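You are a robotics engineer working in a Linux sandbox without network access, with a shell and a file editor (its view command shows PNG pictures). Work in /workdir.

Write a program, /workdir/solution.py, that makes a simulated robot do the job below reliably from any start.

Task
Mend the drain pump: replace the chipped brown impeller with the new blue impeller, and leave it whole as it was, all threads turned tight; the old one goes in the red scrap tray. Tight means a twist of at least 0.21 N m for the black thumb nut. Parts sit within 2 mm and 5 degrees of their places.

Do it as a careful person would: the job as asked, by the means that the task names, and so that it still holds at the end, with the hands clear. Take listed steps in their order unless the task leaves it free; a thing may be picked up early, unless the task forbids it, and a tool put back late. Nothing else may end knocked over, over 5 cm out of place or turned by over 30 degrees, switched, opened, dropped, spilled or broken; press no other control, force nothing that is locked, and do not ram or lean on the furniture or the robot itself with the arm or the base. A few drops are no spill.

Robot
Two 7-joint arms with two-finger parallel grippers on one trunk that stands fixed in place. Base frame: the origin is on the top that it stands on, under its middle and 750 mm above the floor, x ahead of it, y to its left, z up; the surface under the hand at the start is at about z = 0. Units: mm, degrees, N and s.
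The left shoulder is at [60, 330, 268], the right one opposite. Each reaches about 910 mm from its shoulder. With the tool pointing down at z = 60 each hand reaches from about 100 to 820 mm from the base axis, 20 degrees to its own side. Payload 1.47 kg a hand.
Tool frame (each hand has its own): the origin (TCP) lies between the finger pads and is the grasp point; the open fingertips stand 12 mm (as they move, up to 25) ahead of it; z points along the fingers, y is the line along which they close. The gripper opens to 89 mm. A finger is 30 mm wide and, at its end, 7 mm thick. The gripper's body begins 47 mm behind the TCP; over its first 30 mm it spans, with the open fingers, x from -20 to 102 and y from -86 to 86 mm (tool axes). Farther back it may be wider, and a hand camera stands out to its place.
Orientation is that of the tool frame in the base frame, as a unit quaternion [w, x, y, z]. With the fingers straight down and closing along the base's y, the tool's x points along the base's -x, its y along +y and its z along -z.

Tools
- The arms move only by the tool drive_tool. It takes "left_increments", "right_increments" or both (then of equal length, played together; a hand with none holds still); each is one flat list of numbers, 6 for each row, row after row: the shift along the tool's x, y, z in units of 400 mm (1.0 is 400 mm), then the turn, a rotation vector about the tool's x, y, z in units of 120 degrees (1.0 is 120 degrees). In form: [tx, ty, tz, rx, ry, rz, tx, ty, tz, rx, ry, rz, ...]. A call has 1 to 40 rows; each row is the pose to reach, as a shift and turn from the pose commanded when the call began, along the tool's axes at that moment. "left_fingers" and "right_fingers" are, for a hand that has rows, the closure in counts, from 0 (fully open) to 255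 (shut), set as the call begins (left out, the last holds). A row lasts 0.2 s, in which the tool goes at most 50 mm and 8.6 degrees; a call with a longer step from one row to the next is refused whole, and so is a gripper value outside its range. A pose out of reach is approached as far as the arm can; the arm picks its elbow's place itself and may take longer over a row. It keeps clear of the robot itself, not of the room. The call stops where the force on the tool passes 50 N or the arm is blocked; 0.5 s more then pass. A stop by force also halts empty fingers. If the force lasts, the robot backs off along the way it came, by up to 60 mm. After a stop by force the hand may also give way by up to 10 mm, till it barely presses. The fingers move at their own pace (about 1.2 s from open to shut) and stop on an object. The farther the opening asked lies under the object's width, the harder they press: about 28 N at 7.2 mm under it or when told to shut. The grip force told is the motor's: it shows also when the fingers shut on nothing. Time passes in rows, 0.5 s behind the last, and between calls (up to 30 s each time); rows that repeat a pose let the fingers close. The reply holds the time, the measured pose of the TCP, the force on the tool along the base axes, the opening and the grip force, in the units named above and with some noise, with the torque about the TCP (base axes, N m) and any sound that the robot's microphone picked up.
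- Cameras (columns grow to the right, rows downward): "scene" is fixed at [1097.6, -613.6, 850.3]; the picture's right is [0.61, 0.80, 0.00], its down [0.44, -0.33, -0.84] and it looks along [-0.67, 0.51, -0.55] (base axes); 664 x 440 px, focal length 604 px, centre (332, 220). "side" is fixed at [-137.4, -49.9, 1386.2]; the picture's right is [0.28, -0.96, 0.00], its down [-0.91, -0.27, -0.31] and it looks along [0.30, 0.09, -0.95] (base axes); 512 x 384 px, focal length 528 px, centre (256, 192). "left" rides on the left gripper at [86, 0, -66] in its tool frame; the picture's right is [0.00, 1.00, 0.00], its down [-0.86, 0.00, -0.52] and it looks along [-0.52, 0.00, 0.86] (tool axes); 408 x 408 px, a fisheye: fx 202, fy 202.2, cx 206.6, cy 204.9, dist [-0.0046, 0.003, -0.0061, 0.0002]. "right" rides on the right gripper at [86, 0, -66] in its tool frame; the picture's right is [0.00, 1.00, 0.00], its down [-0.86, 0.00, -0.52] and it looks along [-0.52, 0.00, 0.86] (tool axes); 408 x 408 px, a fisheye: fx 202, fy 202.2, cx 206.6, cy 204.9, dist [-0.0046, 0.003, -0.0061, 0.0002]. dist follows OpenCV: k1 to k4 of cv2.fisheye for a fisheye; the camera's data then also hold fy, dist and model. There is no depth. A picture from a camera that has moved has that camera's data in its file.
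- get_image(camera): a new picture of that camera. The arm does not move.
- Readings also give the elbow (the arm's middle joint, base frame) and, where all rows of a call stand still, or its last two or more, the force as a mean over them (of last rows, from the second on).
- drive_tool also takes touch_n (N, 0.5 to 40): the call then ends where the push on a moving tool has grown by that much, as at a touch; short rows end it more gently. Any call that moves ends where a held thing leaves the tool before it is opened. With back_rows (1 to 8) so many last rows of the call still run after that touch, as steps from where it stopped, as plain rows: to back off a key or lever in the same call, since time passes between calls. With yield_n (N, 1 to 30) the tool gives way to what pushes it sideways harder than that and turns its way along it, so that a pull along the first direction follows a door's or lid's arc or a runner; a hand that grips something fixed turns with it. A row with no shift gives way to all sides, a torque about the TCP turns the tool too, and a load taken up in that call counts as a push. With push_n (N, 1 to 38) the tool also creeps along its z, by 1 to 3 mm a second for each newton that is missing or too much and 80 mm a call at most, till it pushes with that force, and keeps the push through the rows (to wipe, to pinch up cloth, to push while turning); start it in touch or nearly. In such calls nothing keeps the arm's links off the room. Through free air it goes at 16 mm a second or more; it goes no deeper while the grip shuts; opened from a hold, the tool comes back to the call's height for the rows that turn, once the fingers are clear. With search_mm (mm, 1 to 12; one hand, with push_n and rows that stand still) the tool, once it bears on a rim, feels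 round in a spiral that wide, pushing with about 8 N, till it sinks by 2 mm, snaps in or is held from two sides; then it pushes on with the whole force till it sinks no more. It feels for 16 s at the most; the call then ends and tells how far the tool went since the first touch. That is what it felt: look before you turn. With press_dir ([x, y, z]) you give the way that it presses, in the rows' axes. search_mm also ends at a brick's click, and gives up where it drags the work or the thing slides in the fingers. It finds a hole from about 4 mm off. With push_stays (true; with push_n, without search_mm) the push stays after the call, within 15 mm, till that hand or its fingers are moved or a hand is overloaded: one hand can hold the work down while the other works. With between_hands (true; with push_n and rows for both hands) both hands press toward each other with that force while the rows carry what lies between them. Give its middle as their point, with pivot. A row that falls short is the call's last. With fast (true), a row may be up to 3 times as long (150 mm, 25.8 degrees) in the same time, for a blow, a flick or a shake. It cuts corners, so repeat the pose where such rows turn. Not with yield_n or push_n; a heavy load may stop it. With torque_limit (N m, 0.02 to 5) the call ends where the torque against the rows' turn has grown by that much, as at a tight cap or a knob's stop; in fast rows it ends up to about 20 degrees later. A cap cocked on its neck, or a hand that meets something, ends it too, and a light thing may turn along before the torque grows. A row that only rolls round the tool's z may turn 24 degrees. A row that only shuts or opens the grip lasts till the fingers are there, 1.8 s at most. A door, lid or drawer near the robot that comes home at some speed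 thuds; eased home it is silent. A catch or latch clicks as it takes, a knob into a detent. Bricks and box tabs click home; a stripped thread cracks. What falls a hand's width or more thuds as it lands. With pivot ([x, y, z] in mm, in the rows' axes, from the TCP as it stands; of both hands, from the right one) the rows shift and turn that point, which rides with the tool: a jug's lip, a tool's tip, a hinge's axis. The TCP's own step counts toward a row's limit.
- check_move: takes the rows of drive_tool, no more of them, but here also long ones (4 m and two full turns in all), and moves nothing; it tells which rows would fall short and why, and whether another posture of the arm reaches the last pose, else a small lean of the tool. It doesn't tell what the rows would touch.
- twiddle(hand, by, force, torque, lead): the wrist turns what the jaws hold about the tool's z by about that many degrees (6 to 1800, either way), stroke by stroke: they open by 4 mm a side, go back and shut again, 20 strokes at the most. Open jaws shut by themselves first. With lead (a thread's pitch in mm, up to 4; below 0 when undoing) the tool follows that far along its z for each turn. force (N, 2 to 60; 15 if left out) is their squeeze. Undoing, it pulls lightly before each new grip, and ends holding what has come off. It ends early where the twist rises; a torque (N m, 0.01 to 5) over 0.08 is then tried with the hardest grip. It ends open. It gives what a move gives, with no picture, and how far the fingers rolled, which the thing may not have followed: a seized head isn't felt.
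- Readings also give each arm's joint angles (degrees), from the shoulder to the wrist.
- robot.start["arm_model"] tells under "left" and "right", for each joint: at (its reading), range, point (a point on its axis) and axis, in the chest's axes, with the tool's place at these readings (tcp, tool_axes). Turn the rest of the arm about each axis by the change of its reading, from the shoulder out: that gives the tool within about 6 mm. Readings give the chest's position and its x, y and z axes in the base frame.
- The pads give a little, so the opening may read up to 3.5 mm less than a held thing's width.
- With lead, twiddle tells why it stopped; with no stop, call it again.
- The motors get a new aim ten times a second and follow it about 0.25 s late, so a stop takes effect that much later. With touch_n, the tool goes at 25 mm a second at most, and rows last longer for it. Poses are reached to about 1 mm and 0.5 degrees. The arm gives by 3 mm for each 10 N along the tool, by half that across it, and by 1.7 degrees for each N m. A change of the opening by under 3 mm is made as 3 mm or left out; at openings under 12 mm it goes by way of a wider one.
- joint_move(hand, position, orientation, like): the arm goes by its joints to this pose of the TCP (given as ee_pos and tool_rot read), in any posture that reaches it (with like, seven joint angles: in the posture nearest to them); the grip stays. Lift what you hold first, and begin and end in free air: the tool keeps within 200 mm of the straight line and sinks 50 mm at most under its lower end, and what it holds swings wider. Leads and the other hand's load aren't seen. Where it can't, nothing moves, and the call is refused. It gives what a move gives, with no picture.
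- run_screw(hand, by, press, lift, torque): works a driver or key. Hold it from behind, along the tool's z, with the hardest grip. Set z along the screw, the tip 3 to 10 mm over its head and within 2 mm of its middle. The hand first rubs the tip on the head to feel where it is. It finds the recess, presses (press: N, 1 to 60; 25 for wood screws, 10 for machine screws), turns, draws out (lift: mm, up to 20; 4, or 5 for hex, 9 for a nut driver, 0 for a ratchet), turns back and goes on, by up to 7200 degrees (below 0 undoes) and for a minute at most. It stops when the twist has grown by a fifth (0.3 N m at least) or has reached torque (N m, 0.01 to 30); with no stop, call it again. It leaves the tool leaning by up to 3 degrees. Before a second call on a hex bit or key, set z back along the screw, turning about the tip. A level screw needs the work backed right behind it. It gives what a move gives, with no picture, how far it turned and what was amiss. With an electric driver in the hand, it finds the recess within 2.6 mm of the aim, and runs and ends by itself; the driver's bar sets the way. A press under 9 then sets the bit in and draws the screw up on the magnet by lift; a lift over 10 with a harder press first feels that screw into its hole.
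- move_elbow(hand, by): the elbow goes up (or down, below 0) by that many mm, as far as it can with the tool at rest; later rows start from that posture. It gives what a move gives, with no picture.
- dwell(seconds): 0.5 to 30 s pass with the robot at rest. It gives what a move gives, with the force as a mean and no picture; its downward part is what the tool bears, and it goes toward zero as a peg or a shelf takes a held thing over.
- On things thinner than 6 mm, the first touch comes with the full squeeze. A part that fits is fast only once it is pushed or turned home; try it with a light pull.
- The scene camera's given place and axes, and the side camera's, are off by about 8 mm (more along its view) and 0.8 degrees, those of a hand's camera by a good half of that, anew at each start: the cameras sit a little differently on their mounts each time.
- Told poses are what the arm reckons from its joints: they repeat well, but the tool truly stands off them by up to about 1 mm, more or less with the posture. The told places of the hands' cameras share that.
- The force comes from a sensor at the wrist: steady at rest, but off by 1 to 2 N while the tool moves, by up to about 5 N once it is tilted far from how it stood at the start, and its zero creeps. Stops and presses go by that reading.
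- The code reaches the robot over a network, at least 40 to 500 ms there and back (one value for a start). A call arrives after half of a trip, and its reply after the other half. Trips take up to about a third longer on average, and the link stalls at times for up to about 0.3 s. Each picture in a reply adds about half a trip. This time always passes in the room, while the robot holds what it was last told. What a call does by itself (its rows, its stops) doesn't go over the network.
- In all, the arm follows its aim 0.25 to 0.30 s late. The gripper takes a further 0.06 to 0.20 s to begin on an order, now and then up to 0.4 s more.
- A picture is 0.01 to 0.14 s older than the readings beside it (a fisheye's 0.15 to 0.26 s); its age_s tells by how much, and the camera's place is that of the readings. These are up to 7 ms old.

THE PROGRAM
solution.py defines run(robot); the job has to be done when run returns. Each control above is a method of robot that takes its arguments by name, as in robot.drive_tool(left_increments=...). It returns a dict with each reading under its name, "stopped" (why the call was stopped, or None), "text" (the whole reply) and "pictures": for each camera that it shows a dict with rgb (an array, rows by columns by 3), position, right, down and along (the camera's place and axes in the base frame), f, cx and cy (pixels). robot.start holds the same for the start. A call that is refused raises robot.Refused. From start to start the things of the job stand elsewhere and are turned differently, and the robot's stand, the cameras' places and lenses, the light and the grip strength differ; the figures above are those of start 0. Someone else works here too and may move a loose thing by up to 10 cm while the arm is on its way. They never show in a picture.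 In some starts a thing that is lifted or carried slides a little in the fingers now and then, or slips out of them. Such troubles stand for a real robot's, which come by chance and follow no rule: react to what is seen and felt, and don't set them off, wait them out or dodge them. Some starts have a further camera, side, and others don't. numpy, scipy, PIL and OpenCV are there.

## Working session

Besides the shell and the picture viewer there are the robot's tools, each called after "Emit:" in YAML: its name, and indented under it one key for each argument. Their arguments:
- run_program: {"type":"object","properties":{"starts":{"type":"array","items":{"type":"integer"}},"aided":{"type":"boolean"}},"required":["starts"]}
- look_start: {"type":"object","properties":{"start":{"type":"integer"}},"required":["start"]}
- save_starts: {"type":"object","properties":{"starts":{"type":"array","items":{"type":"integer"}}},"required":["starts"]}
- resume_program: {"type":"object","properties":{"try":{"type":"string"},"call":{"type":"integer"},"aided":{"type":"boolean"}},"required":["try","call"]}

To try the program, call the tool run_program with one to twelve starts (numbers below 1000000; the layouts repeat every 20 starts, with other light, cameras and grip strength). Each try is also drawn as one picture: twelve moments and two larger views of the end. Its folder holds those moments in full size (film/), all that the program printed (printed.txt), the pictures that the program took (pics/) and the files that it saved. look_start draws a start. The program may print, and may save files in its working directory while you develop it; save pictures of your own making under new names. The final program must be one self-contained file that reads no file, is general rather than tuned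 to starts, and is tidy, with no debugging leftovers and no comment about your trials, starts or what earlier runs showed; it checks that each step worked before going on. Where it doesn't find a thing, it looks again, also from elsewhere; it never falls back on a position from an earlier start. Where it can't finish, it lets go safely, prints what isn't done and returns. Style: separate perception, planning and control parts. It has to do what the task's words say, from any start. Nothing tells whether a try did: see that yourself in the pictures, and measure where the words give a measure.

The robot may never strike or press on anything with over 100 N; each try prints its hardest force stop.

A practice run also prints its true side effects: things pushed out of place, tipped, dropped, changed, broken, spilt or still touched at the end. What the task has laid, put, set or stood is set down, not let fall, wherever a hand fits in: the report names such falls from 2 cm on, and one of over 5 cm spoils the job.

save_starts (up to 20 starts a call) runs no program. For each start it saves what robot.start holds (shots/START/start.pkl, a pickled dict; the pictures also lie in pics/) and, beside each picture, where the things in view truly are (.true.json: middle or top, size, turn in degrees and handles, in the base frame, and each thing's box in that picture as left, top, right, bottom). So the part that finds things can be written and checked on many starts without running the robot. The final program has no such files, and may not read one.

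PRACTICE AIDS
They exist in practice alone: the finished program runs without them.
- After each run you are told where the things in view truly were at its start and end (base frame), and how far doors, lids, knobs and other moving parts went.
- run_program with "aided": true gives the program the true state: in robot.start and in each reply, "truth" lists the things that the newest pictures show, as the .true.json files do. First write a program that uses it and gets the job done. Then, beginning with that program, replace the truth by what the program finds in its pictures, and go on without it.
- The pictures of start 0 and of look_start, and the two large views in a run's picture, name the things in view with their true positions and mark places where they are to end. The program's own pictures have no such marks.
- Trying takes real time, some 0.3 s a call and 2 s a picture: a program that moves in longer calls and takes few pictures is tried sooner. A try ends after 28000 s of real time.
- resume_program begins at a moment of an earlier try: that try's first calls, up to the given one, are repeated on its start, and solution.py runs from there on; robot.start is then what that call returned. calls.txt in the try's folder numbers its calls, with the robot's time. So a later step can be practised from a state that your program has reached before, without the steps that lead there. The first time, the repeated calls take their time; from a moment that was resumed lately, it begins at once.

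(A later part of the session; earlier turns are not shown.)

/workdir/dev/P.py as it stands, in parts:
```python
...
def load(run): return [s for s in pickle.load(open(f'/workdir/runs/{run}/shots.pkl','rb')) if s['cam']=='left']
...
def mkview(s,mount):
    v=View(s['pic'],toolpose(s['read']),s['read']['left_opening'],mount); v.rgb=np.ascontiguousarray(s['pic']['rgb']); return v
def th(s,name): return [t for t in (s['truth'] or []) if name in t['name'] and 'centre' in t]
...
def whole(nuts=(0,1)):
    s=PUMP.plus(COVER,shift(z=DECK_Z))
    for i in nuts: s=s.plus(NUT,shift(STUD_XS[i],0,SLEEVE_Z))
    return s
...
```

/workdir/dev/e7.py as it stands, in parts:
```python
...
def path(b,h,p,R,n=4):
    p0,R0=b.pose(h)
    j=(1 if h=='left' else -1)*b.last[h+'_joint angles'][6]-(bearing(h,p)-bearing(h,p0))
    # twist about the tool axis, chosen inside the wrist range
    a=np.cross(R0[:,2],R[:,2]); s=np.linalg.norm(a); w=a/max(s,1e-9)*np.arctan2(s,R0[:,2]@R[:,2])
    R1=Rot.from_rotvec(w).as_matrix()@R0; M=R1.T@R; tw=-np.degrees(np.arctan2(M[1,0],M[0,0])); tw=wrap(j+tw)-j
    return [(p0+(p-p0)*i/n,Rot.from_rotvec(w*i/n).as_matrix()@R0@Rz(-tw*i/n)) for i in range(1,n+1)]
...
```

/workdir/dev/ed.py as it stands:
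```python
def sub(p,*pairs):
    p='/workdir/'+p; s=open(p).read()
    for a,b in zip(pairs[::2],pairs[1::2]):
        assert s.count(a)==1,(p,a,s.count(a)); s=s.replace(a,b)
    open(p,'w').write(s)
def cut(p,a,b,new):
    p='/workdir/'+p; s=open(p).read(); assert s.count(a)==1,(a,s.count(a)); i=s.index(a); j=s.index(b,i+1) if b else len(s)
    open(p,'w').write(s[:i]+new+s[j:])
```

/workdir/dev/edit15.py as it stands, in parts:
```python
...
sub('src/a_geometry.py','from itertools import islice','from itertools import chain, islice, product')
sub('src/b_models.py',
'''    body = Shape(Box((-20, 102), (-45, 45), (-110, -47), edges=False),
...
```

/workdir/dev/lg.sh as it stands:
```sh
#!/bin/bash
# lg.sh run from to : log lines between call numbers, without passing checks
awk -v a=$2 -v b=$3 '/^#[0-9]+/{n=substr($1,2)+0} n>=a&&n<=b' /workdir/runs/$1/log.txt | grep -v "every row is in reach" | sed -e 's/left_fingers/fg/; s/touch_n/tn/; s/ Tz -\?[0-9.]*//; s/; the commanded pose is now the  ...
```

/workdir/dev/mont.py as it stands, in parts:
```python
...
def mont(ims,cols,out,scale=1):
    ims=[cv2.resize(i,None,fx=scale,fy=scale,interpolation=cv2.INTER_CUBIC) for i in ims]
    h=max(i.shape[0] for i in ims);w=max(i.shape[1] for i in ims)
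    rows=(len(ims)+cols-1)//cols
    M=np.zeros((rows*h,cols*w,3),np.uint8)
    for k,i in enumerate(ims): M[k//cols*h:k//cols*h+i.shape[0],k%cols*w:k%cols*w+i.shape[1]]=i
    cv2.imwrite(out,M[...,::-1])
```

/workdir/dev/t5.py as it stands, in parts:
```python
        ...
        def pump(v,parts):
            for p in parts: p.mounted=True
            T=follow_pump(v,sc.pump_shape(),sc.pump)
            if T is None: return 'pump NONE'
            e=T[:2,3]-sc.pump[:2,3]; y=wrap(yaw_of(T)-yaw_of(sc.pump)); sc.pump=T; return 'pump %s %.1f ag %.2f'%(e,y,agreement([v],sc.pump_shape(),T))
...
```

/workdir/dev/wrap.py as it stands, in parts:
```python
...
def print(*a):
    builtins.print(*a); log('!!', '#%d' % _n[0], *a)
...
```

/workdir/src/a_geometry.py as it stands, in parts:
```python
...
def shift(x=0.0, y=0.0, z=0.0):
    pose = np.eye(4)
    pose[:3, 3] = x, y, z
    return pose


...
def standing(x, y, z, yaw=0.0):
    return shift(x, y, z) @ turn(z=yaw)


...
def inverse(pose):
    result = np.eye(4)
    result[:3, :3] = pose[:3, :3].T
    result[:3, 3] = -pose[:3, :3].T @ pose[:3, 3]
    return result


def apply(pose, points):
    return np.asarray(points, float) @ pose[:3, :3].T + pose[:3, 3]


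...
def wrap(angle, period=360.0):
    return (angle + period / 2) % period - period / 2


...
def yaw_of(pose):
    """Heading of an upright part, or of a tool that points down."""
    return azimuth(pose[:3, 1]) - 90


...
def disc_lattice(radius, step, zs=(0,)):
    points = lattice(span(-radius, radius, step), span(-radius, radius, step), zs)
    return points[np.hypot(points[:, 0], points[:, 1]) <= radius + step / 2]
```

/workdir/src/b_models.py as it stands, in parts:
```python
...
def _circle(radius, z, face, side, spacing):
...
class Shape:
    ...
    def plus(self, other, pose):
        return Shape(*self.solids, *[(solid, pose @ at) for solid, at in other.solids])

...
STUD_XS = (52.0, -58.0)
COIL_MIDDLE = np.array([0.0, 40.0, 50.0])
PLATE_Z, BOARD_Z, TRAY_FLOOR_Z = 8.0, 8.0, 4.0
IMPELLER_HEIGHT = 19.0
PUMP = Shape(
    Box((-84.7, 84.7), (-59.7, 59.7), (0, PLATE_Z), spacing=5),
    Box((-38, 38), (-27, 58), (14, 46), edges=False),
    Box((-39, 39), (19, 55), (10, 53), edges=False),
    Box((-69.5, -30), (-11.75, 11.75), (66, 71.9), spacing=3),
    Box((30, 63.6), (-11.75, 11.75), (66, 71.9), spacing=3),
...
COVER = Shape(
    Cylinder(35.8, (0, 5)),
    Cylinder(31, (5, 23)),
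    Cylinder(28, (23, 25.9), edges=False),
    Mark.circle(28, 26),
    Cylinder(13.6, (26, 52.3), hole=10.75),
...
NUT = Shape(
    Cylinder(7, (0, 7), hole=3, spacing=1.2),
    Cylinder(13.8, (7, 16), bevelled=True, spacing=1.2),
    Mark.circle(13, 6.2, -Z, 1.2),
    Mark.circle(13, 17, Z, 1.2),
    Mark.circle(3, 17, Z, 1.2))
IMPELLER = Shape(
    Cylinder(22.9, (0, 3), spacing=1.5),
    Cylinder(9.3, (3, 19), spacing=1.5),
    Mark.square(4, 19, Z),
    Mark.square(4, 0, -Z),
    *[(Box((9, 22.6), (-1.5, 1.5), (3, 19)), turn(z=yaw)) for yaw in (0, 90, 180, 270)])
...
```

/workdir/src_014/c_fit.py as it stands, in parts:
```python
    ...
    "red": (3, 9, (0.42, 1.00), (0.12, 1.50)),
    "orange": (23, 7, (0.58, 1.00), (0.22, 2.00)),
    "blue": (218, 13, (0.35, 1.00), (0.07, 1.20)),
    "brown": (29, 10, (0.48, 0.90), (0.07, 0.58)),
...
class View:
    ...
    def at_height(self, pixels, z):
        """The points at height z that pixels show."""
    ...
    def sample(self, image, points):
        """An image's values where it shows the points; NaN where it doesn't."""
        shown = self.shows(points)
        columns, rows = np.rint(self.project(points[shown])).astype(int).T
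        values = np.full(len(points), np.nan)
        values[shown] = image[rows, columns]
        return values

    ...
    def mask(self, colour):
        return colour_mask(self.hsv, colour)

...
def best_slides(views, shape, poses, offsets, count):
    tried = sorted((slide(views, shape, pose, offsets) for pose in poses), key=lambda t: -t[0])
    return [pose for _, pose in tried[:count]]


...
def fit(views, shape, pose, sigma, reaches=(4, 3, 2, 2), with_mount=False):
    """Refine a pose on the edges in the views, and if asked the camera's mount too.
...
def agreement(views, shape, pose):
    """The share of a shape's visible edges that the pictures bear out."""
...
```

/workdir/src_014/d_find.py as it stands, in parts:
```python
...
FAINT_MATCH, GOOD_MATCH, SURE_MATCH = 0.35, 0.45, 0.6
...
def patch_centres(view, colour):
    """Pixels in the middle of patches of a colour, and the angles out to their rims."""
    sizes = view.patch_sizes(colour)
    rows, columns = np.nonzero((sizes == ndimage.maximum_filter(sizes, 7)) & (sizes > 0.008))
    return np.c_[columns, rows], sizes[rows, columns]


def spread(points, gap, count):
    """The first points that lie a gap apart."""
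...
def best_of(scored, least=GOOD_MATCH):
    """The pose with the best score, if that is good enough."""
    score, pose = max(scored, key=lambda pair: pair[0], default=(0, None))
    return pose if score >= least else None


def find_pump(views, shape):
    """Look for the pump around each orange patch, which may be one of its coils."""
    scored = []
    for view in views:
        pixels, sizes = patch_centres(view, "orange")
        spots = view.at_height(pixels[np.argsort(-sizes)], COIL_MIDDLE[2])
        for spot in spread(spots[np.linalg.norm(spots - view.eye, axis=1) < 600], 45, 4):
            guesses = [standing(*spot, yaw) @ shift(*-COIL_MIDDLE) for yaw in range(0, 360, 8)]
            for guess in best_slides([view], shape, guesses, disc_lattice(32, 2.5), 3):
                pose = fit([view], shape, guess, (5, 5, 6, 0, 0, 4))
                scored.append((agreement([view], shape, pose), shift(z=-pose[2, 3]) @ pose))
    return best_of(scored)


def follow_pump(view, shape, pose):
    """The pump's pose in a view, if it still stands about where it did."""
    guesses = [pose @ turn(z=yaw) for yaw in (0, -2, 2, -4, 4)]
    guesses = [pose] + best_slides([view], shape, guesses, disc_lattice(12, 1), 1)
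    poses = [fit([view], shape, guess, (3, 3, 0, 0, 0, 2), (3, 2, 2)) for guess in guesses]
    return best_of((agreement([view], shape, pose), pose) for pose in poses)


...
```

```bash
cd /workdir; dev/lg.sh 015_start3 219 243 190; echo; dev/lg.sh 015_start3 337 356 190; echo; dev/lg.sh 015_start9 165 232 220 | grep -v "^  \*" | head -60
```

```text
#219 pic41 motor 326,-227,59 -146 0; blue 326,-227,88 124 3; cover 141,-143,26 156 0; nut 388,-79,9 168 0; nut 238,-125,9 -149 0
  * follow_pump [326.1 -226.8 0.0] y-146.0 t0.0ag 0.83 0.1s
  * find_on_pegs blue impeller 6.8ag 0.58 0.0s
#221 t730 w1039 drive L6 fg=79.0 -> [325.8 -227.7 151.5] y-145.9 t179.8 F [-0.1, 0.3, 0.0] op 60.8 J7 74  
#222 pic42 motor 326,-227,59 -146 0; blue 326,-227,88 124 3; cover 141,-143,26 156 0; nut 388,-79,9 168 0; nut 238,-125,9 -149 0
  * follow_pump [326.2 -226.8 0.0] y-146.0 t0.0ag 0.83 0.1s
  * find_on_pegs blue impeller 7.2ag 0.56 0.0s
#223 t735 w1043 drive L18  -> [329.7 139.7 340.6] y-145.1 t179.8 F [-0.2, 0.3, 0.2] op 60.8 J7 40  
#224 t739 w1046 joint R0 position=[421.17, -162.73, 289.78] like=[80.0, -45.0, -70.0, 130.0, 0.0, 92.0, 62.0] -> [421.4 -162.5 289.8] y-146.1 t135.1 F [0.1, -0.7, 1.1] op 13.2 J7 -7  
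#226 t743 w1050 drive L20  -> [330.3 139.3 340.3] y76.0 t179.8 F [-0.7, 0.2, 0.3] op 60.8 J7 -98  
#227 t745 w1051 drive L5  -> [330.6 139.4 340.4] y63.5 t179.9 F [-0.4, 0.1, 0.2] op 60.8 J7 -111  
#228 t747 w1052 drive R7  -> [379.2 -190.7 159.6] y-145.7 t134.8 F [0.1, -1.0, 1.0] op 13.2 J7 -5  
#229 t752 w1056 drive R24 tn=3.5 -> [379.4 -190.1 100.6] y-145.7 t134.8 F [-0.4, -1.2, 1.6] op 13.2 J7 -5  row 23: TOUCH
#230 t755 w1059 drive R10 push_n=32.0 press_dir=[0.71, -0.0, 0.71] push_stays=1.0 -> [379.9 -190.0 100.5] y-146.1 t134.2 F [-7.6, -4.4, 31.4] op 12.9 J7 -4  
#231 check l 20 left hand would fall short: row 13, 14, 15, 16, 17, 18, 19, 20 (row 13: the arm would meet the other arm; short by 41.0 mm and 3.0 degrees; another posture of the arm reaches
!! #231 Trying to fit the blue impeller: the hand can't get at the blue impeller.
#232 t758 w1063 drive L10 tn=12.0 -> [331.0 139.6 391.0] y63.5 t179.9 F [-0.6, 0.2, -0.2] op 60.8 J7 -110 RF [-7.6, -4.2, 31.4] 
#233 t758 w1064 drive R2  -> [379.6 -190.2 105.6] y-146.2 t135.0 F [0.2, -1.0, 1.0] op 13.2 J7 -5  
#234 t762 w1068 drive R17  -> [497.5 -111.3 247.4] y-146.1 t135.3 F [-0.9, -1.0, 2.7] op 13.2 J7 -6  
#235 t767 w1072 drive L20  -> [330.4 139.8 340.2] y-160.5 t180.0 F [-0.2, 0.2, -0.2] op 60.8 J7 1  
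#236 t769 w1074 drive L5  -> [330.5 139.9 340.0] y-145.3 t180.0 F [-0.1, 0.4, 0.3] op 60.8 J7 14  
#237 t770 w1075 drive R4  -> [496.4 -111.8 269.4] y-146.2 t135.2 F [0.1, -0.8, 0.9] op 13.2 J7 -9  
#238 t774 w1077 joint R0 position=[326.0, -755.0, 347.0] like=[115.0, -20.0, -172.0, 70.0, 0.0, 105.0, 0.0] -> [326.1 -754.4 346.7] y122.5 t164.8 F [-0.1, -0.9, 0.9] op 13.2 J7 3  
#239 t779 w1081 drive L20  -> [311.6 -23.5 310.7] y75.2 t179.8 F [-0.3, 0.2, 0.1] op 60.8 J7 -80  
#240 t782 w1083 drive L13  -> [301.2 -110.8 310.5] y0.3 t179.9 F [0.0, 0.6, 0.2] op 60.8 J7 -135  
#241 pic43 motor 326,-227,59 -146 0; blue 326,-227,88 124 3; cover 141,-143,26 156 0; nut 388,-79,9 168 0; nut 238,-125,9 -149 0; brown 262,258,14 45 0
#242 t785 w1085 drive L12  -> [299.9 130.1 310.7] y0.3 t180.0 F [0.0, 0.2, 0.2] op 60.8 J7 -166  
#243 pic44 motor 326,-227,59 -146 0; blue 326,-227,88 124 3; cover 141,-143,26 156 0; nut 388,-79,9 168 0; nut 238,-125,9 -149 0; brown 262,258,14 45 0
  * find_pump [325.9 -227.9 0.0] y-146.1 t0.0ag 0.79 0.71 2.1s
  * find_rectangle wood[245.8 21.6 0.0] y97.8 t0.0ag 0.85 0.80 0.1s
  * find_rectangle red[261.3 258.7 0.0] y102.3 t0.0ag 0.66 0.77 0.1s

#337 pic61 motor 326,-227,59 -146 0; blue 326,-227,90 123 1; cover 141,-143,26 156 0; nut 388,-79,9 168 0; nut 238,-125,9 -149 0
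  * follow_pump [325.6 -226.4 0.0] y-146.4 t0.0ag 0.85 0.1s
  * find_on_pegs blue impeller 8.8ag 0.73 0.1s
#338 t950 w1246 drive L18  -> [330.5 139.6 340.1] y-145.2 t179.7 F [-0.3, 0.1, 0.2] op 61.6 J7 93  
#339 t955 w1249 joint R0 position=[426.52, -173.48, 289.78] like=[80.0, -45.0, -70.0, 130.0, 0.0, 92.0, 62.0] -> [426.4 -173.1 290.3] y-158.4 t135.2 F [-0.4, -0.7, 0.9] op 13.2 J7 0  
#341 t959 w1252 drive L20  -> [330.5 139.7 340.3] y75.7 t179.8 F [-0.2, 0.4, 0.0] op 61.6 J7 -22  
#342 t961 w1253 drive L5  -> [330.0 139.5 340.2] y62.8 t180.0 F [-0.1, 0.5, 0.3] op 61.6 J7 -33  
#343 t963 w1255 drive R7  -> [380.2 -192.3 159.8] y-158.4 t134.8 F [-0.6, -0.5, 0.6] op 13.2 J7 0  
#344 t968 w1258 drive R24 tn=3.5 -> [380.5 -192.6 100.6] y-158.4 t134.8 F [-0.5, -1.0, 2.0] op 13.2 J7 0  row 23: TOUCH
#345 t971 w1261 drive R10 push_n=32.0 press_dir=[0.71, -0.0, 0.71] push_stays=1.0 -> [380.8 -192.6 100.5] y-158.4 t134.2 F [-8.1, -4.4, 31.0] op 12.9 J7 0  
#346 check l 19 left hand would fall short: row 13, 14, 15, 16, 17, 18, 19 (row 13: the arm would meet the other arm; short by 33.0 mm and 3.0 degrees; another posture of the arm reaches the
!! #346 Trying to fit the blue impeller: the hand can't get at the blue impeller.
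#347 t973 w1264 drive L10 tn=12.0 -> [329.9 139.4 390.3] y62.8 t179.9 F [-0.4, 0.4, 0.1] op 61.6 J7 -34 RF [-8.3, -4.3, 31.0] 
#348 t974 w1265 drive R2  -> [380.5 -192.5 104.5] y-158.3 t134.9 F [-0.3, -0.7, 0.9] op 13.2 J7 0  
#349 t978 w1268 drive R17  -> [512.3 -140.6 246.3] y-158.5 t135.1 F [-0.9, -1.5, 1.6] op 13.2 J7 0  
#350 t983 w1272 drive L20  -> [330.1 139.3 340.0] y-160.7 t179.7 F [-0.4, 0.6, -0.1] op 61.6 J7 79  
#351 t985 w1274 drive L5  -> [330.4 139.8 340.3] y-145.2 t179.8 F [-0.4, -0.1, 0.4] op 61.6 J7 93  
#352 t986 w1275 drive R4  -> [510.6 -140.6 261.0] y-158.3 t134.9 F [-0.2, -0.7, 1.3] op 13.2 J7 1  
#353 t990 w1278 joint R0 position=[326.0, -755.0, 347.0] like=[115.0, -20.0, -172.0, 70.0, 0.0, 105.0, 0.0] -> [326.3 -754.9 346.6] y122.5 t164.9 F [-0.1, -0.7, 0.9] op 13.2 J7 3  
#354 t994 w1281 drive L20  -> [310.8 -23.5 310.2] y75.0 t179.5 F [0.0, 0.7, 0.1] op 61.6 J7 -22  
#355 t998 w1283 drive L13  -> [299.8 -110.0 309.3] y0.2 t179.9 F [-0.1, 0.1, 0.2] op 61.6 J7 -86  
#356 pic62 motor 326,-227,59 -146 0; blue 326,-227,90 123 1; cover 141,-143,26 156 0; nut 388,-79,9 168 0; nut 238,-125,9 -149 0; brown 262,258,14 45 0

#165 t656 w971 drive L14 fg=79.0 -> [335.9 -179.9 151.9] y-120.8 t179.9 F [0.0, -0.3, -0.2] op 60.8 J7 123  
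#166 pic40 motor 337,-180,59 -121 0; blue 293,85,18 -156 0; cover 159,-131,26 -96 0; nut 396,-46,9 173 0; nut 262,-75,9 -115 0; brown 337,-180,82 -121 0
#167 t661 w975 drive L17  -> [331.2 140.0 339.4] y-145.2 t179.8 F [-0.1, -0.2, -0.2] op 60.8 J7 71  
#168 t665 w978 joint R0 position=[421.87, -119.03, 289.78] like=[80.0, -45.0, -70.0, 130.0, 0.0, 92.0, 62.0] -> [422.2 -119.1 290.1] y-168.8 t135.0 F [-0.5, 0.2, -0.3] op 13.1 J7 15  
#170 t670 w982 drive L20  -> [331.2 139.7 339.4] y85.4 t179.9 F [-0.2, -0.1, -0.1] op 60.8 J7 -45  
#171 t671 w983 drive L2  -> [331.2 139.7 339.3] y85.4 t179.9 F [-0.3, -0.1, -0.1] op 60.8 J7 -45  
#172 t674 w985 drive R7  -> [373.4 -128.4 160.0] y-168.8 t135.1 F [-0.3, 0.6, -0.1] op 13.1 J7 12  
#173 t679 w989 drive R24 tn=3.5 -> [373.0 -128.8 100.5] y-169.0 t135.0 F [-0.9, -0.1, 0.3] op 13.1 J7 11  row 23: TOUCH
#174 t681 w993 drive R10 push_n=32.0 press_dir=[0.71, 0.0, 0.71] push_stays=1.0 -> [373.4 -128.6 100.3] y-168.9 t134.2 F [-8.8, -5.1, 31.0] op 13.4 J7 11  
#175 check l 18 left hand would fall short: row 13, 14, 15, 16, 17, 18 (row 13: the arm would meet the other arm; short by 32.0 mm and 3.0 degrees; another posture of the arm reaches the last pose)
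!! #175 Trying to put the brown impeller in the scrap tray: the hand can't get at the brown impeller.
#176 t684 w997 drive L11 tn=12.0 -> [330.9 139.1 389.6] y85.4 t179.9 F [-0.2, 0.1, -0.1] op 60.8 J7 -46 RF [-8.6, -4.9, 30.8] 
#177 t686 w998 drive R2  -> [372.8 -128.7 103.9] y-168.8 t135.0 F [-0.2, 0.5, -0.9] op 13.1 J7 11  
#178 t690 w1001 drive R17  -> [507.9 -102.3 241.7] y-168.9 t134.9 F [-0.5, 0.5, -0.7] op 13.1 J7 17  
#179 t694 w1004 drive L20  -> [331.3 140.0 339.4] y-145.1 t179.8 F [-0.2, 0.0, 0.0] op 60.8 J7 71  
#180 t696 w1005 drive L2  -> [331.2 140.0 339.5] y-145.2 t179.8 F [-0.3, 0.2, -0.1] op 60.8 J7 71  
#181 t697 w1006 drive R5  -> [507.0 -103.2 244.6] y-169.0 t134.9 F [-0.5, 0.4, -0.9] op 13.1 J7 18  
#182 t701 w1009 joint R0 position=[326.0, -755.0, 347.0] like=[115.0, -20.0, -172.0, 70.0, 0.0, 105.0, 0.0] -> [325.7 -754.8 347.1] y122.5 t165.1 F [-0.8, 0.0, -0.3] op 13.1 J7 3  
#183 t706 w1012 drive L20  -> [311.3 -23.1 309.5] y74.8 t179.6 F [-0.2, 0.1, 0.0] op 60.8 J7 -49  
#184 t709 w1014 drive L13  -> [300.5 -110.1 309.9] y-0.1 t179.7 F [-0.3, -0.1, -0.1] op 60.8 J7 -118  
#185 pic41 motor 337,-180,59 -121 0; blue 293,85,18 -156 0; cover 159,-131,26 -96 0; nut 396,-46,9 173 0; nut 262,-75,9 -115 0; brown 337,-180,82 -121 0
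#186 t712 w1017 drive L12  -> [300.1 130.0 309.6] y-0.1 t179.8 F [-0.4, -0.4, 0.1] op 60.8 J7 -129  
#187 pic42 motor 337,-180,59 -121 0; blue 293,85,18 -156 0; cover 159,-131,26 -96 0; nut 396,-46,9 173 0; nut 262,-75,9 -115 0; brown 337,-180,82 -121 0
#188 check l 20 left hand would fall short: row 14, 15, 16, 17, 18, 19, 20 (row 14: joint 7 at its end (1 is at the shoulder); short by 5.0 mm and 77.0 degrees; another posture of the arm reaches the last pose)
#190 t719 w1025 drive L16 fg=79.0 -> [337.1 -180.9 151.4] y58.8 t180.0 F [-0.3, -0.2, -0.1] op 60.8 J7 -63  
#191 pic43 motor 337,-180,59 -121 0; blue 293,85,18 -156 0; cover 159,-131,26 -96 0; nut 396,-46,9 173 0; nut 262,-75,9 -115 0; brown 337,-180,82 -121 0
#192 t724 w1030 drive L20  -> [330.0 85.9 151.3] y-171.6 t179.7 F [-0.2, -0.2, 0.2] op 60.8 J7 57  
#193 t727 w1032 drive L8  -> [329.3 140.5 340.0] y-145.3 t179.7 F [-0.1, -0.3, -0.1] op 60.8 J7 79  
#194 t731 w1035 joint R0 position=[412.7, -97.3, 289.78] like=[80.0, -45.0, -70.0, 130.0, 0.0, 92.0, 62.0] -> [412.4 -97.4 289.1] y-144.9 t135.0 F [-0.2, 0.1, -0.5] op 13.1 J7 -1  
#196 t736 w1038 drive L20  -> [329.7 140.0 339.6] y85.5 t180.0 F [-0.1, -0.3, -0.1] op 60.8 J7 -33  
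#197 t737 w1039 drive L2  -> [329.7 140.0 339.6] y85.5 t180.0 F [-0.3, -0.1, -0.1] op 60.8 J7 -33  
#198 t739 w1040 drive R7  -> [372.4 -125.2 160.8] y-145.0 t135.0 F [-0.5, 0.0, -0.4] op 13.1 J7 -1  
#199 t744 w1044 drive R24 tn=3.5 -> [372.1 -125.5 100.7] y-145.0 t135.0 F [-0.9, -0.2, 0.7] op 13.1 J7 -1  row 23: TOUCH
#200 t747 w1048 drive R10 push_n=32.0 press_dir=[0.71, 0.0, 0.71] push_stays=1.0 -> [372.4 -125.3 100.5] y-144.9 t134.3 F [-8.4, -5.2, 33.3] op 13.1 J7 -1  
#201 check l 19 left hand would fall short: row 12, 13, 14, 15, 16, 17, 18, 19 (row 12: the arm would meet the other arm; short by 31.0 mm and 2.0 degrees; another posture of the arm reaches the last pose)
!! #201 Trying to put the brown impeller in the scrap tray: the hand can't get at the brown impeller.
#202 t750 w1052 drive L10 tn=12.0 -> [329.4 140.3 389.1] y85.5 t179.8 F [-0.2, -0.2, -0.1] op 60.8 J7 -35 RF [-8.4, -5.1, 33.1] 
#203 t751 w1054 drive R2  -> [372.2 -125.4 103.1] y-145.0 t135.0 F [-0.4, 0.0, -0.9] op 13.1 J7 -1  
#204 t755 w1057 drive R17  -> [476.3 -53.1 231.3] y-144.9 t135.3 F [-0.7, 0.2, -0.5] op 13.1 J7 -1  
#205 t760 w1060 drive L20  -> [329.8 139.6 339.9] y-144.8 t179.7 F [-0.2, 0.0, -0.1] op 60.8 J7 80  
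#206 t761 w1061 drive L2  -> [329.8 139.7 339.9] y-145.0 t179.7 F [-0.2, -0.2, 0.0] op 60.8 J7 79  
#207 t762 w1061 drive R5  -> [475.0 -53.5 234.6] y-145.0 t135.1 F [-0.3, 0.0, -0.7] op 13.1 J7 -1  
#208 t766 w1064 joint R0 position=[326.0, -755.0, 347.0] like=[115.0, -20.0, -172.0, 70.0, 0.0, 105.0, 0.0] -> [326.1 -755.4 346.7] y122.5 t165.0 F [-0.9, 0.3, -0.9] op 13.1 J7 3  
#209 t770 w1067 drive L20  -> [310.9 -22.3 309.2] y75.3 t179.8 F [-0.3, -0.3, 0.2] op 60.8 J7 -44  
#210 t774 w1069 drive L13  -> [300.1 -110.0 309.6] y0.1 t179.7 F [0.0, -0.3, 0.2] op 60.8 J7 -120  
#211 pic44 motor 337,-180,59 -121 0; blue 293,85,18 -156 0; cover 159,-131,26 -96 0; nut 396,-46,9 173 0; nut 262,-75,9 -115 0; brown 337,-180,82 -121 0
#212 t777 w1072 drive L12  -> [300.2 130.0 309.5] y0.1 t179.8 F [-0.2, -0.2, 0.0] op 60.8 J7 -118  
#213 pic45 motor 337,-180,59 -121 0; blue 293,85,18 -156 0; cover 159,-131,26 -96 0; nut 396,-46,9 173 0; nut 262,-75,9 -115 0; brown 337,-180,82 -121 0
#214 check l 20 left hand would fall short: row 14, 15, 16, 17, 18, 19, 20 (row 14: joint 7 at its end (1 is at the shoulder); short by 5.0 mm and 75.0 degrees; another posture of the arm reaches the last pose)
#216 t784 w1082 drive L16 fg=79.0 -> [337.0 -180.5 151.8] y59.2 t179.8 F [-0.1, -0.1, 0.0] op 60.8 J7 -72  
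#217 pic46 motor 337,-180,59 -121 0; blue 293,85,18 -156 0; cover 159,-131,26 -96 0; nut 396,-46,9 173 0; nut 262,-75,9 -115 0; brown 337,-180,82 -121 0
#218 t789 w1086 drive L20  -> [331.2 86.1 151.6] y-171.7 t179.7 F [-0.4, -0.2, -0.1] op 60.8 J7 68  
#219 t792 w1087 drive L8  -> [330.0 140.1 339.5] y-145.1 t179.7 F [-0.2, -0.3, -0.1] op 60.8 J7 90  
#220 t795 w1090 joint R0 position=[315.26, -280.8, 289.78] like=[80.0, -45.0, -70.0, 130.0, 0.0, 92.0, 62.0] -> [315.0 -281.0 289.7] y95.2 t135.0 F [-0.4, 0.3, -0.6] op 13.1 J7 104  
#222 t799 w1092 drive L12  -> [330.4 140.3 339.8] y-94.4 t179.8 F [-0.2, -0.2, 0.0] op 60.8 J7 134  
#223 t801 w1093 drive R7  -> [311.1 -231.3 160.1] y95.2 t135.0 F [-0.6, -0.2, -0.5] op 13.1 J7 97  
#224 t806 w1097 drive R24 tn=3.5 -> [311.6 -231.8 100.5] y95.2 t134.9 F [0.1, 0.1, -0.2] op 13.1 J7 90  row 23: TOUCH
#225 t809 w1100 drive R10 push_n=32.0 press_dir=[0.71, -0.0, 0.71] push_stays=1.0 -> [312.0 -232.1 100.4] y95.3 t134.3 F [-5.5, 1.5, 31.0] op 14.1 J7 89  
#227 t813 w1106 drive L16 fg=79.0 -> [336.8 -179.9 152.4] y-120.9 t179.7 F [-0.2, -0.2, -0.1] op 60.8 J7 112 RF [-5.0, 1.8, 30.9] 
#228 t814 w1107 drive L1 tn=6.0 -> [336.9 -179.8 152.5] y-120.9 t179.7 F [-0.2, -0.2, 0.0] op 60.8 J7 112 RF [-5.4, 1.7, 30.7] 
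```

```bash
cd /workdir/dev; cat mont.py; python - <<'E'
from P import *
ims=[]
for run,ii in [('015_start9',(0,1)),('015_start10',(0,)),('015_start5',(0,)),('015_start11',(0,)),('015_start7',(0,))]:
    S=load(run)
    for i in ii: ims.append(np.ascontiguousarray(S[i]['pic']['rgb']))
mont(ims,3)
E
```

```text
import sys,pickle,cv2,numpy as np
def mont(ims,cols,out,scale=1):
    ims=[cv2.resize(i,None,fx=scale,fy=scale,interpolation=cv2.INTER_CUBIC) for i in ims]
    h=max(i.shape[0] for i in ims);w=max(i.shape[1] for i in ims)
    rows=(len(ims)+cols-1)//cols
    M=np.zeros((rows*h,cols*w,3),np.uint8)
    for k,i in enumerate(ims): M[k//cols*h:k//cols*h+i.shape[0],k%cols*w:k%cols*w+i.shape[1]]=i
    cv2.imwrite(out,M[...,::-1])Traceback (most recent call last):
  File "<stdin>", line 6, in <module>
TypeError: mont() missing 1 required positional argument: 'out'
```

View /workdir/v/m.png

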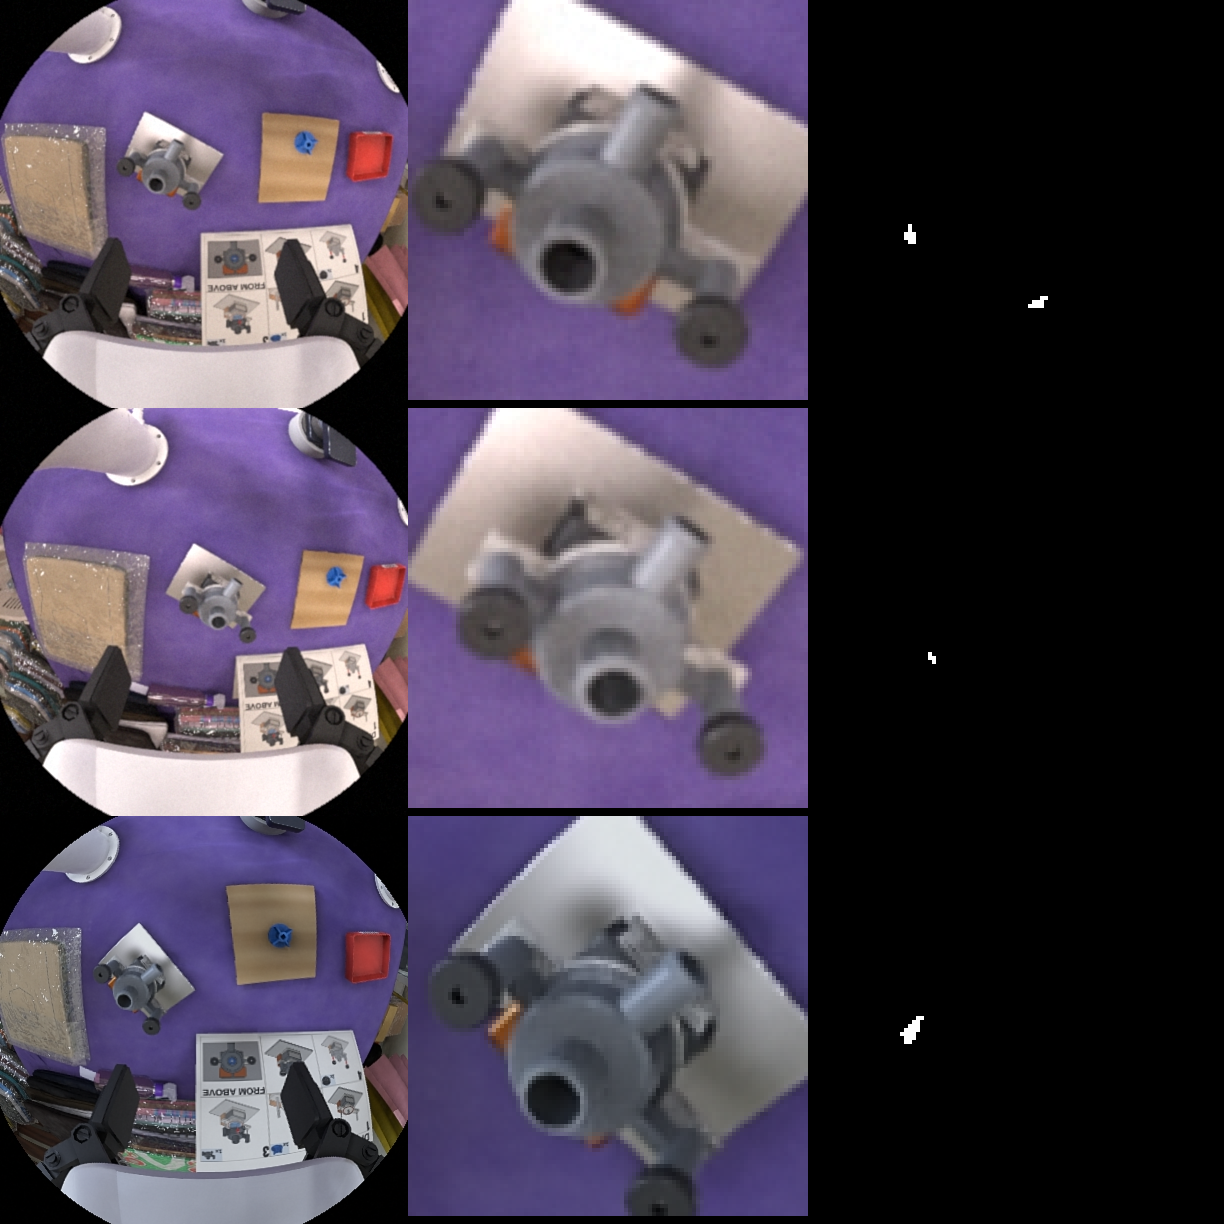

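```bash
cd /workdir/dev; cat > edit16a.py <<'E'
from ed import *
sub('src/c_fit.py','''    "orange": (23, 7, (0.58, 1.00), (0.22, 2.00)),
''','''    "metal": (0, 180, (0.00, 0.26), (0.02, 2.50)),
''')
sub('src/b_models.py','COIL_MIDDLE = np.array([0.0, 40.0, 50.0])\n','')
cut('src/d_find.py','def find_pump','def follow_pump','''def stands_free(view, pose):
    """Whether the table is mostly bare round a place, as it is round the pump."""
    ring = apply(pose, _circle(125, 0, Z, False, 12)[:, 0])
    bare = view.sample(view.mask("table"), ring)
    return np.nansum(bare) > 0.5 * max(np.isfinite(bare).sum(), len(ring) / 2)


def find_pump(views, shape):
    """Look for the pump around each large colourless patch that stands free on the table."""
    scored = []
    for view in views:
        pixels, sizes = patch_centres(view, "metal")
        spots = view.at_height(pixels, 30)
        distances = np.linalg.norm(spots - view.eye, axis=1)
        spots = [spots[i] * (1, 1, 0) for i in np.argsort(-sizes)
                 if distances[i] < 600 and sizes[i] * distances[i] > 15]
        for spot in spread([spot for spot in spots if stands_free(view, shift(*spot))], 40, 3):
            guesses = [standing(*spot, yaw) for yaw in range(0, 360, 6)]
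            for guess in best_slides([view], shape, guesses, disc_lattice(45, 2.5), 4):
                pose = fit([view], shape, guess, (5, 5, 6, 0, 0, 4))
                scored.append((agreement([view], shape, pose) * stands_free(view, pose),
                               shift(z=-pose[2, 3]) @ pose))
    return best_of(scored, SURE_MATCH)


''')
E
python edit16a.py; cat > t11.py <<'E'
from P import *
import P as PP
_b=best_of
def spy(scored,least=GOOD_MATCH):
    scored=list(scored); spy.last=scored; return _b(scored,least)
find_pump.__globals__['best_of']=spy
for run in sorted(glob.glob('/workdir/runs/01[345]_start*')):
    run=os.path.basename(run); S=load(run)
    for i,s in enumerate(S[:2]):
        t=th(s,'motor')
        if not t: continue
        v=mkview(s,np.zeros(6)); t0=time.time(); r=find_pump([v],whole())
        c=np.array(t[0]['centre'][:2]); 
        good=[sc for sc,p in spy.last if np.linalg.norm(p[:2,3]-c)<22 and abs(wrap(yaw_of(p)-t[0]['yaw']))<5]
        bad=[sc for sc,p in spy.last if not(np.linalg.norm(p[:2,3]-c)<22 and abs(wrap(yaw_of(p)-t[0]['yaw']))<5)]
        print(run,i,len(spy.last),'good %.2f bad %.2f'%(max(good,default=0),max(bad,default=0)),None if r is None else ((r[:2,3]-c).round(0),round(wrap(yaw_of(r)-t[0]['yaw']),1)),'%.1fs'%(time.time()-t0))
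E
python t11.py
```

```text
013_start0 0 12 good 0.67 bad 0.53 (array([ 3., -2.]), np.float64(0.7)) 2.4s
013_start0 1 12 good 0.74 bad 0.63 (array([ 4., -2.]), np.float64(0.5)) 2.6s
013_start4 0 12 good 0.76 bad 0.61 (array([-3., -7.]), np.float64(0.6)) 2.6s
013_start4 1 12 good 0.73 bad 0.61 (array([-2., -4.]), np.float64(0.9)) 2.4s
013_start8 0 12 good 0.75 bad 0.58 (array([-3.,  0.]), np.float64(-0.1)) 2.6s
013_start8 1 12 good 0.69 bad 0.55 (array([-3., -4.]), np.float64(-0.5)) 2.1s
014_start0 0 12 good 0.67 bad 0.53 (array([ 3., -2.]), np.float64(0.6)) 2.3s
014_start0 1 12 good 0.73 bad 0.64 (array([ 4., -2.]), np.float64(0.5)) 2.4s
014_start14 0 12 good 0.71 bad 0.57 (array([ 1., -0.]), np.float64(-0.3)) 2.5s
014_start14 1 12 good 0.72 bad 0.65 (array([-0., -1.]), np.float64(-0.1)) 2.4s
014_start22 0 12 good 0.76 bad 0.59 (array([-1., -3.]), np.float64(0.2)) 2.8s
014_start22 1 12 good 0.74 bad 0.55 (array([ 0., -5.]), np.float64(0.2)) 2.5s
014_start25 0 12 good 0.68 bad 0.52 (array([-9., -2.]), np.float64(-0.1)) 2.5s
014_start25 1 12 good 0.00 bad 0.50 None 2.7s
014_start4 0 12 good 0.76 bad 0.62 (array([-3., -7.]), np.float64(0.7)) 2.6s
014_start4 1 12 good 0.71 bad 0.64 (array([-2., -5.]), np.float64(1.0)) 2.4s
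014_start8 0 12 good 0.75 bad 0.58 (array([-3.,  0.]), np.float64(-0.1)) 2.7s
014_start8 1 12 good 0.68 bad 0.56 (array([-3., -3.]), np.float64(-0.4)) 2.4s
015_start0 0 12 good 0.68 bad 0.53 (array([ 3., -2.]), np.float64(0.6)) 2.7s
015_start0 1 12 good 0.73 bad 0.63 (array([ 4., -3.]), np.float64(0.5)) 3.2s
015_start1 0 12 good 0.73 bad 0.58 (array([-0.,  4.]), np.float64(-0.1)) 3.4s
015_start1 1 12 good 0.00 bad 0.55 None 2.8s
015_start10 0 12 good 0.74 bad 0.58 (array([-7., -4.]), np.float64(0.1)) 3.0s
015_start10 1 12 good 0.74 bad 0.63 (array([-8., -8.]), np.float64(-0.0)) 2.9s
015_start11 0 12 good 0.71 bad 0.56 (array([ 4., -4.]), np.float64(0.5)) 3.1s
015_start11 1 12 good 0.73 bad 0.63 (array([ 5., -7.]), np.float64(0.4)) 2.8s
015_start12 0 12 good 0.72 bad 0.54 (array([-8.,  3.]), np.float64(0.7)) 3.0s
015_start12 1 12 good 0.72 bad 0.60 (array([-7.,  2.]), np.float64(0.8)) 2.6s
015_start2 0 12 good 0.74 bad 0.58 (array([ 2., -3.]), np.float64(0.5)) 2.7s
015_start2 1 12 good 0.73 bad 0.56 (array([ 4., -5.]), np.float64(0.3)) 2.8s
015_start3 0 12 good 0.69 bad 0.55 (array([ 4., -1.]), np.float64(0.1)) 3.4s
015_start3 1 12 good 0.76 bad 0.61 (array([4., 1.]), np.float64(0.8)) 3.6s
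015_start5 0 12 good 0.72 bad 0.55 (array([-2., -6.]), np.float64(-0.5)) 3.4s
015_start5 1 12 good 0.00 bad 0.56 None 3.4s
015_start6 0 12 good 0.73 bad 0.56 (array([-2.,  5.]), np.float64(-0.2)) 2.9s
015_start6 1 12 good 0.41 bad 0.45 None 2.8s
015_start7 0 12 good 0.74 bad 0.58 (array([-3., -4.]), np.float64(-0.2)) 3.0s
015_start7 1 12 good 0.71 bad 0.52 (array([-4., -4.]), np.float64(-0.2)) 2.5s
015_start8 0 12 good 0.75 bad 0.58 (array([-3., -0.]), np.float64(-0.1)) 2.7s
015_start8 1 12 good 0.68 bad 0.54 (array([-3., -3.]), np.float64(-0.5)) 2.4s
015_start9 0 12 good 0.71 bad 0.56 (array([-4., -3.]), np.float64(0.1)) 2.8s
015_start9 1 12 good 0.71 bad 0.60 (array([-4., -6.]), np.float64(-0.1)) 2.8s
```

```bash
cd /workdir/dev; grep -h calibrate ../runs/01[45]_start*/log.txt | cut -c1-150; cat > t12.py <<'E'
from P import *
_b=best_of
def spy(scored,least=GOOD_MATCH):
    scored=list(scored); spy.last=scored; return _b(scored,least)
find_pump.__globals__['best_of']=spy
for run in sorted(glob.glob('/workdir/runs/015_start*')):
    f=sorted(glob.glob(run+'/state_*.pkl'),key=os.path.getmtime)[-1]; mount=pickle.load(open(f,'rb'))['mount']
    run=os.path.basename(run); S=load(run); n=0
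    for i,s in enumerate(S):
        p=s['read']['left_ee_pos']
        if i<8 or abs(p[2]-310)>2 or abs(p[0]-300)>3 or n>3: continue
        t=th(s,'motor')
        if not t: continue
        n+=1
        shape=PUMP; c=np.array(t[0]['centre'][:2])
        for name,sh,seats in (('cover',COVER,[shift(z=72)]),('impeller',IMPELLER,[shift(z=72)])):
            if any(x['centre'][2]>70 for x in th(s,name)): shape=shape.plus(sh,seats[0]); break
        for x in th(s,'nut'):
            if x['centre'][2]>100: shape=shape.plus(NUT,shift(*apply(inverse(standing(*c,0,t[0]['yaw'])),x['centre'])[:2],106))
        v=mkview(s,np.array(mount)); t0=time.time(); r=find_pump([v],shape)
        ok=lambda p: np.linalg.norm(p[:2,3]-c)<22 and abs(wrap(yaw_of(p)-t[0]['yaw']))<3
        good=[sc for sc,p in spy.last if ok(p)]
        bad=[(round(sc,2),round(wrap(yaw_of(p)-t[0]['yaw']))) for sc,p in spy.last if not ok(p)]
        print(run,i,len(shape.solids),'good %.2f bad %s'%(max(good,default=0),max(bad,default=0)),None if r is None else ((r[:2,3]-c).round(0),round(wrap(yaw_of(r)-t[0]['yaw']),1)),'%.1fs'%(time.time()-t0))
E
python t12.py | sed 's/np.float64//g'
```

```text
  * calibrate [259.5 -135.6 0.0] y-93.7 t0.0ag 0.67 0.73 0.75 0.71 0.70 0.74 mount [-0.65, -2.82, -3.65, -0.12, 0.3, 0.29] 1.0s
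  * calibrate [355.0 -180.0 0.0] y-80.1 t0.0ag 0.68 0.71 0.75 0.77 0.67 0.75 mount [0.33, 0.24, -3.28, -0.26, -0.03, -0.2] 0.9s
  * calibrate [287.8 -138.4 0.0] y-45.0 t0.0ag 0.76 0.73 0.77 0.74 0.78 0.77 0.79 mount [3.13, 4.05, -5.15, -0.02, -0.06, 0.11] 1.0s
  * calibrate [246.5 -156.6 0.0] y-26.0 t0.0ag 0.68 0.69 0.69 0.74 0.76 0.72 mount [-0.16, 6.29, 3.78, -0.46, 0.11, 0.29] 0.8s
  * calibrate [225.4 -263.3 0.0] y-97.7 t0.0ag 0.75 0.70 0.73 0.70 0.77 0.72 mount [5.02, 2.65, 3.68, -0.04, 0.16, 0.3] 0.9s
  * calibrate [161.6 -150.7 0.0] y-141.3 t0.0ag 0.75 0.66 0.74 0.73 0.71 0.74 mount [1.41, 3.07, 3.32, 0.3, -0.26, -0.02] 1.0s
  * calibrate [259.6 -135.5 0.0] y-93.7 t0.0ag 0.67 0.72 0.74 0.71 0.69 0.75 mount [-0.75, -3.11, -3.72, -0.18, 0.33, 0.32] 0.9s
  * calibrate [217.4 -200.7 0.0] y-34.9 t0.0ag 0.73 0.71 0.74 0.78 0.75 0.80 mount [-4.67, 0.29, -3.05, -0.14, 0.27, -0.07] 0.9s
  * calibrate [335.4 -239.1 0.0] y-102.7 t0.0ag 0.71 0.73 0.77 0.75 0.73 0.72 mount [2.41, -0.97, 11.35, -0.75, 0.27, -0.21] 0.8s
  * calibrate [276.8 -202.4 0.0] y-109.8 t0.0ag 0.71 0.72 0.75 0.79 0.75 0.74 mount [0.67, -1.12, -0.73, 0.18, 0.35, 0.35] 0.9s
  * calibrate [283.5 -192.4 0.0] y-75.5 t0.0ag 0.72 0.73 0.73 0.74 0.73 0.74 mount [-2.98, 4.38, 3.18, -0.58, -0.14, -0.12] 0.9s
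  * calibrate [288.8 -137.9 0.0] y-45.0 t0.0ag 0.74 0.72 0.76 0.75 0.75 0.80 mount [1.6, -1.64, -0.37, -0.12, 0.09, 0.5] 0.9s
  * calibrate [327.9 -229.6 0.0] y-144.3 t0.0ag 0.67 0.75 0.76 0.77 0.74 0.75 mount [-2.16, -1.63, 0.97, 0.2, 0.27, 0.64] 0.8s
  * calibrate [247.2 -156.5 0.0] y-25.9 t0.0ag 0.74 0.77 0.75 0.76 0.77 0.78 mount [3.7, 0.84, -3.3, -0.65, 0.49, -0.24] 0.9s
  * calibrate [221.9 -247.3 0.0] y-73.3 t0.0ag 0.73 0.67 0.75 0.77 0.75 0.70 mount [-7.19, -1.28, 2.26, -0.14, 0.32, 0.31] 0.8s
  * calibrate [179.4 -165.2 0.0] y-89.0 t0.0ag 0.75 0.72 0.73 0.74 0.70 0.72 mount [2.14, 2.25, 4.57, 0.16, 0.43, 0.02] 0.9s
  * calibrate [161.5 -150.7 0.0] y-141.3 t0.0ag 0.75 0.65 0.74 0.73 0.71 0.74 mount [1.44, 3.09, 3.34, 0.32, -0.27, -0.0] 0.8s
  * calibrate [336.7 -180.0 0.0] y-120.9 t0.0ag 0.69 0.69 0.70 0.67 0.71 0.76 0.70 0.73 0.73 mount [3.15, 2.77, 1.52, -0.21, -0.14, -0.3] 1.1s
015_start0 31 11 good 0.75 bad ((0.67), -179) (array([-0.,  0.]), (0.5)) 2.2s
015_start0 32 11 good 0.00 bad ((0.41), 88) None 2.0s
015_start12 33 11 good 0.85 bad ((0.78), 180) (array([ 1., -1.]), (-0.5)) 2.2s
015_start12 34 11 good 0.80 bad ((0.74), 179) (array([1., 1.]), (-0.6)) 2.1s
015_start2 33 11 good 0.83 bad ((0.78), 180) (array([1., 1.]), (0.0)) 2.3s
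015_start2 34 11 good 0.41 bad ((0.44), 176) None 2.1s
015_start3 38 19 good 0.70 bad ((0.64), -180) (array([ 0., -1.]), (0.1)) 2.8s
015_start3 39 19 good 0.66 bad ((0.61), 180) (array([-0., -0.]), (0.4)) 2.9s
015_start3 43 19 good 0.73 bad ((0.68), -180) (array([ 0., -1.]), (0.0)) 3.1s
015_start3 44 19 good 0.66 bad ((0.6), -179) (array([-0., -0.]), (0.4)) 2.7s
015_start6 21 20 good 0.69 bad ((0.61), 179) (array([-2.,  1.]), (-0.4)) 2.5s
015_start6 22 20 good 0.50 bad ((0.49), -179) None 2.8s
015_start6 30 19 good 0.53 bad ((0.55), -180) None 2.6s
015_start6 31 19 good 0.54 bad ((0.56), 180) None 2.9s
015_start8 29 11 good 0.90 bad ((0.85), 179) (array([0., 1.]), (-0.6)) 1.8s
015_start8 30 11 good 0.77 bad ((0.75), 180) (array([-0., -3.]), (-0.6)) 1.6s
015_start8 34 11 good 0.90 bad ((0.85), 179) (array([0., 1.]), (-0.7)) 1.5s
015_start8 35 11 good 0.79 bad ((0.76), 180) (array([-0., -3.]), (-0.5)) 1.5s
015_start9 8 30 good 0.71 bad ((0.6), -180) (array([ 1., -4.]), (0.0)) 2.7s
015_start9 9 30 good 0.73 bad ((0.56), -180) (array([ 1., -1.]), (0.3)) 3.1s
015_start9 10 30 good 0.71 bad ((0.61), -180) (array([ 1., -3.]), (0.2)) 3.2s
015_start9 14 30 good 0.70 bad ((0.54), -180) (array([ 1., -1.]), (0.2)) 3.1s
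```

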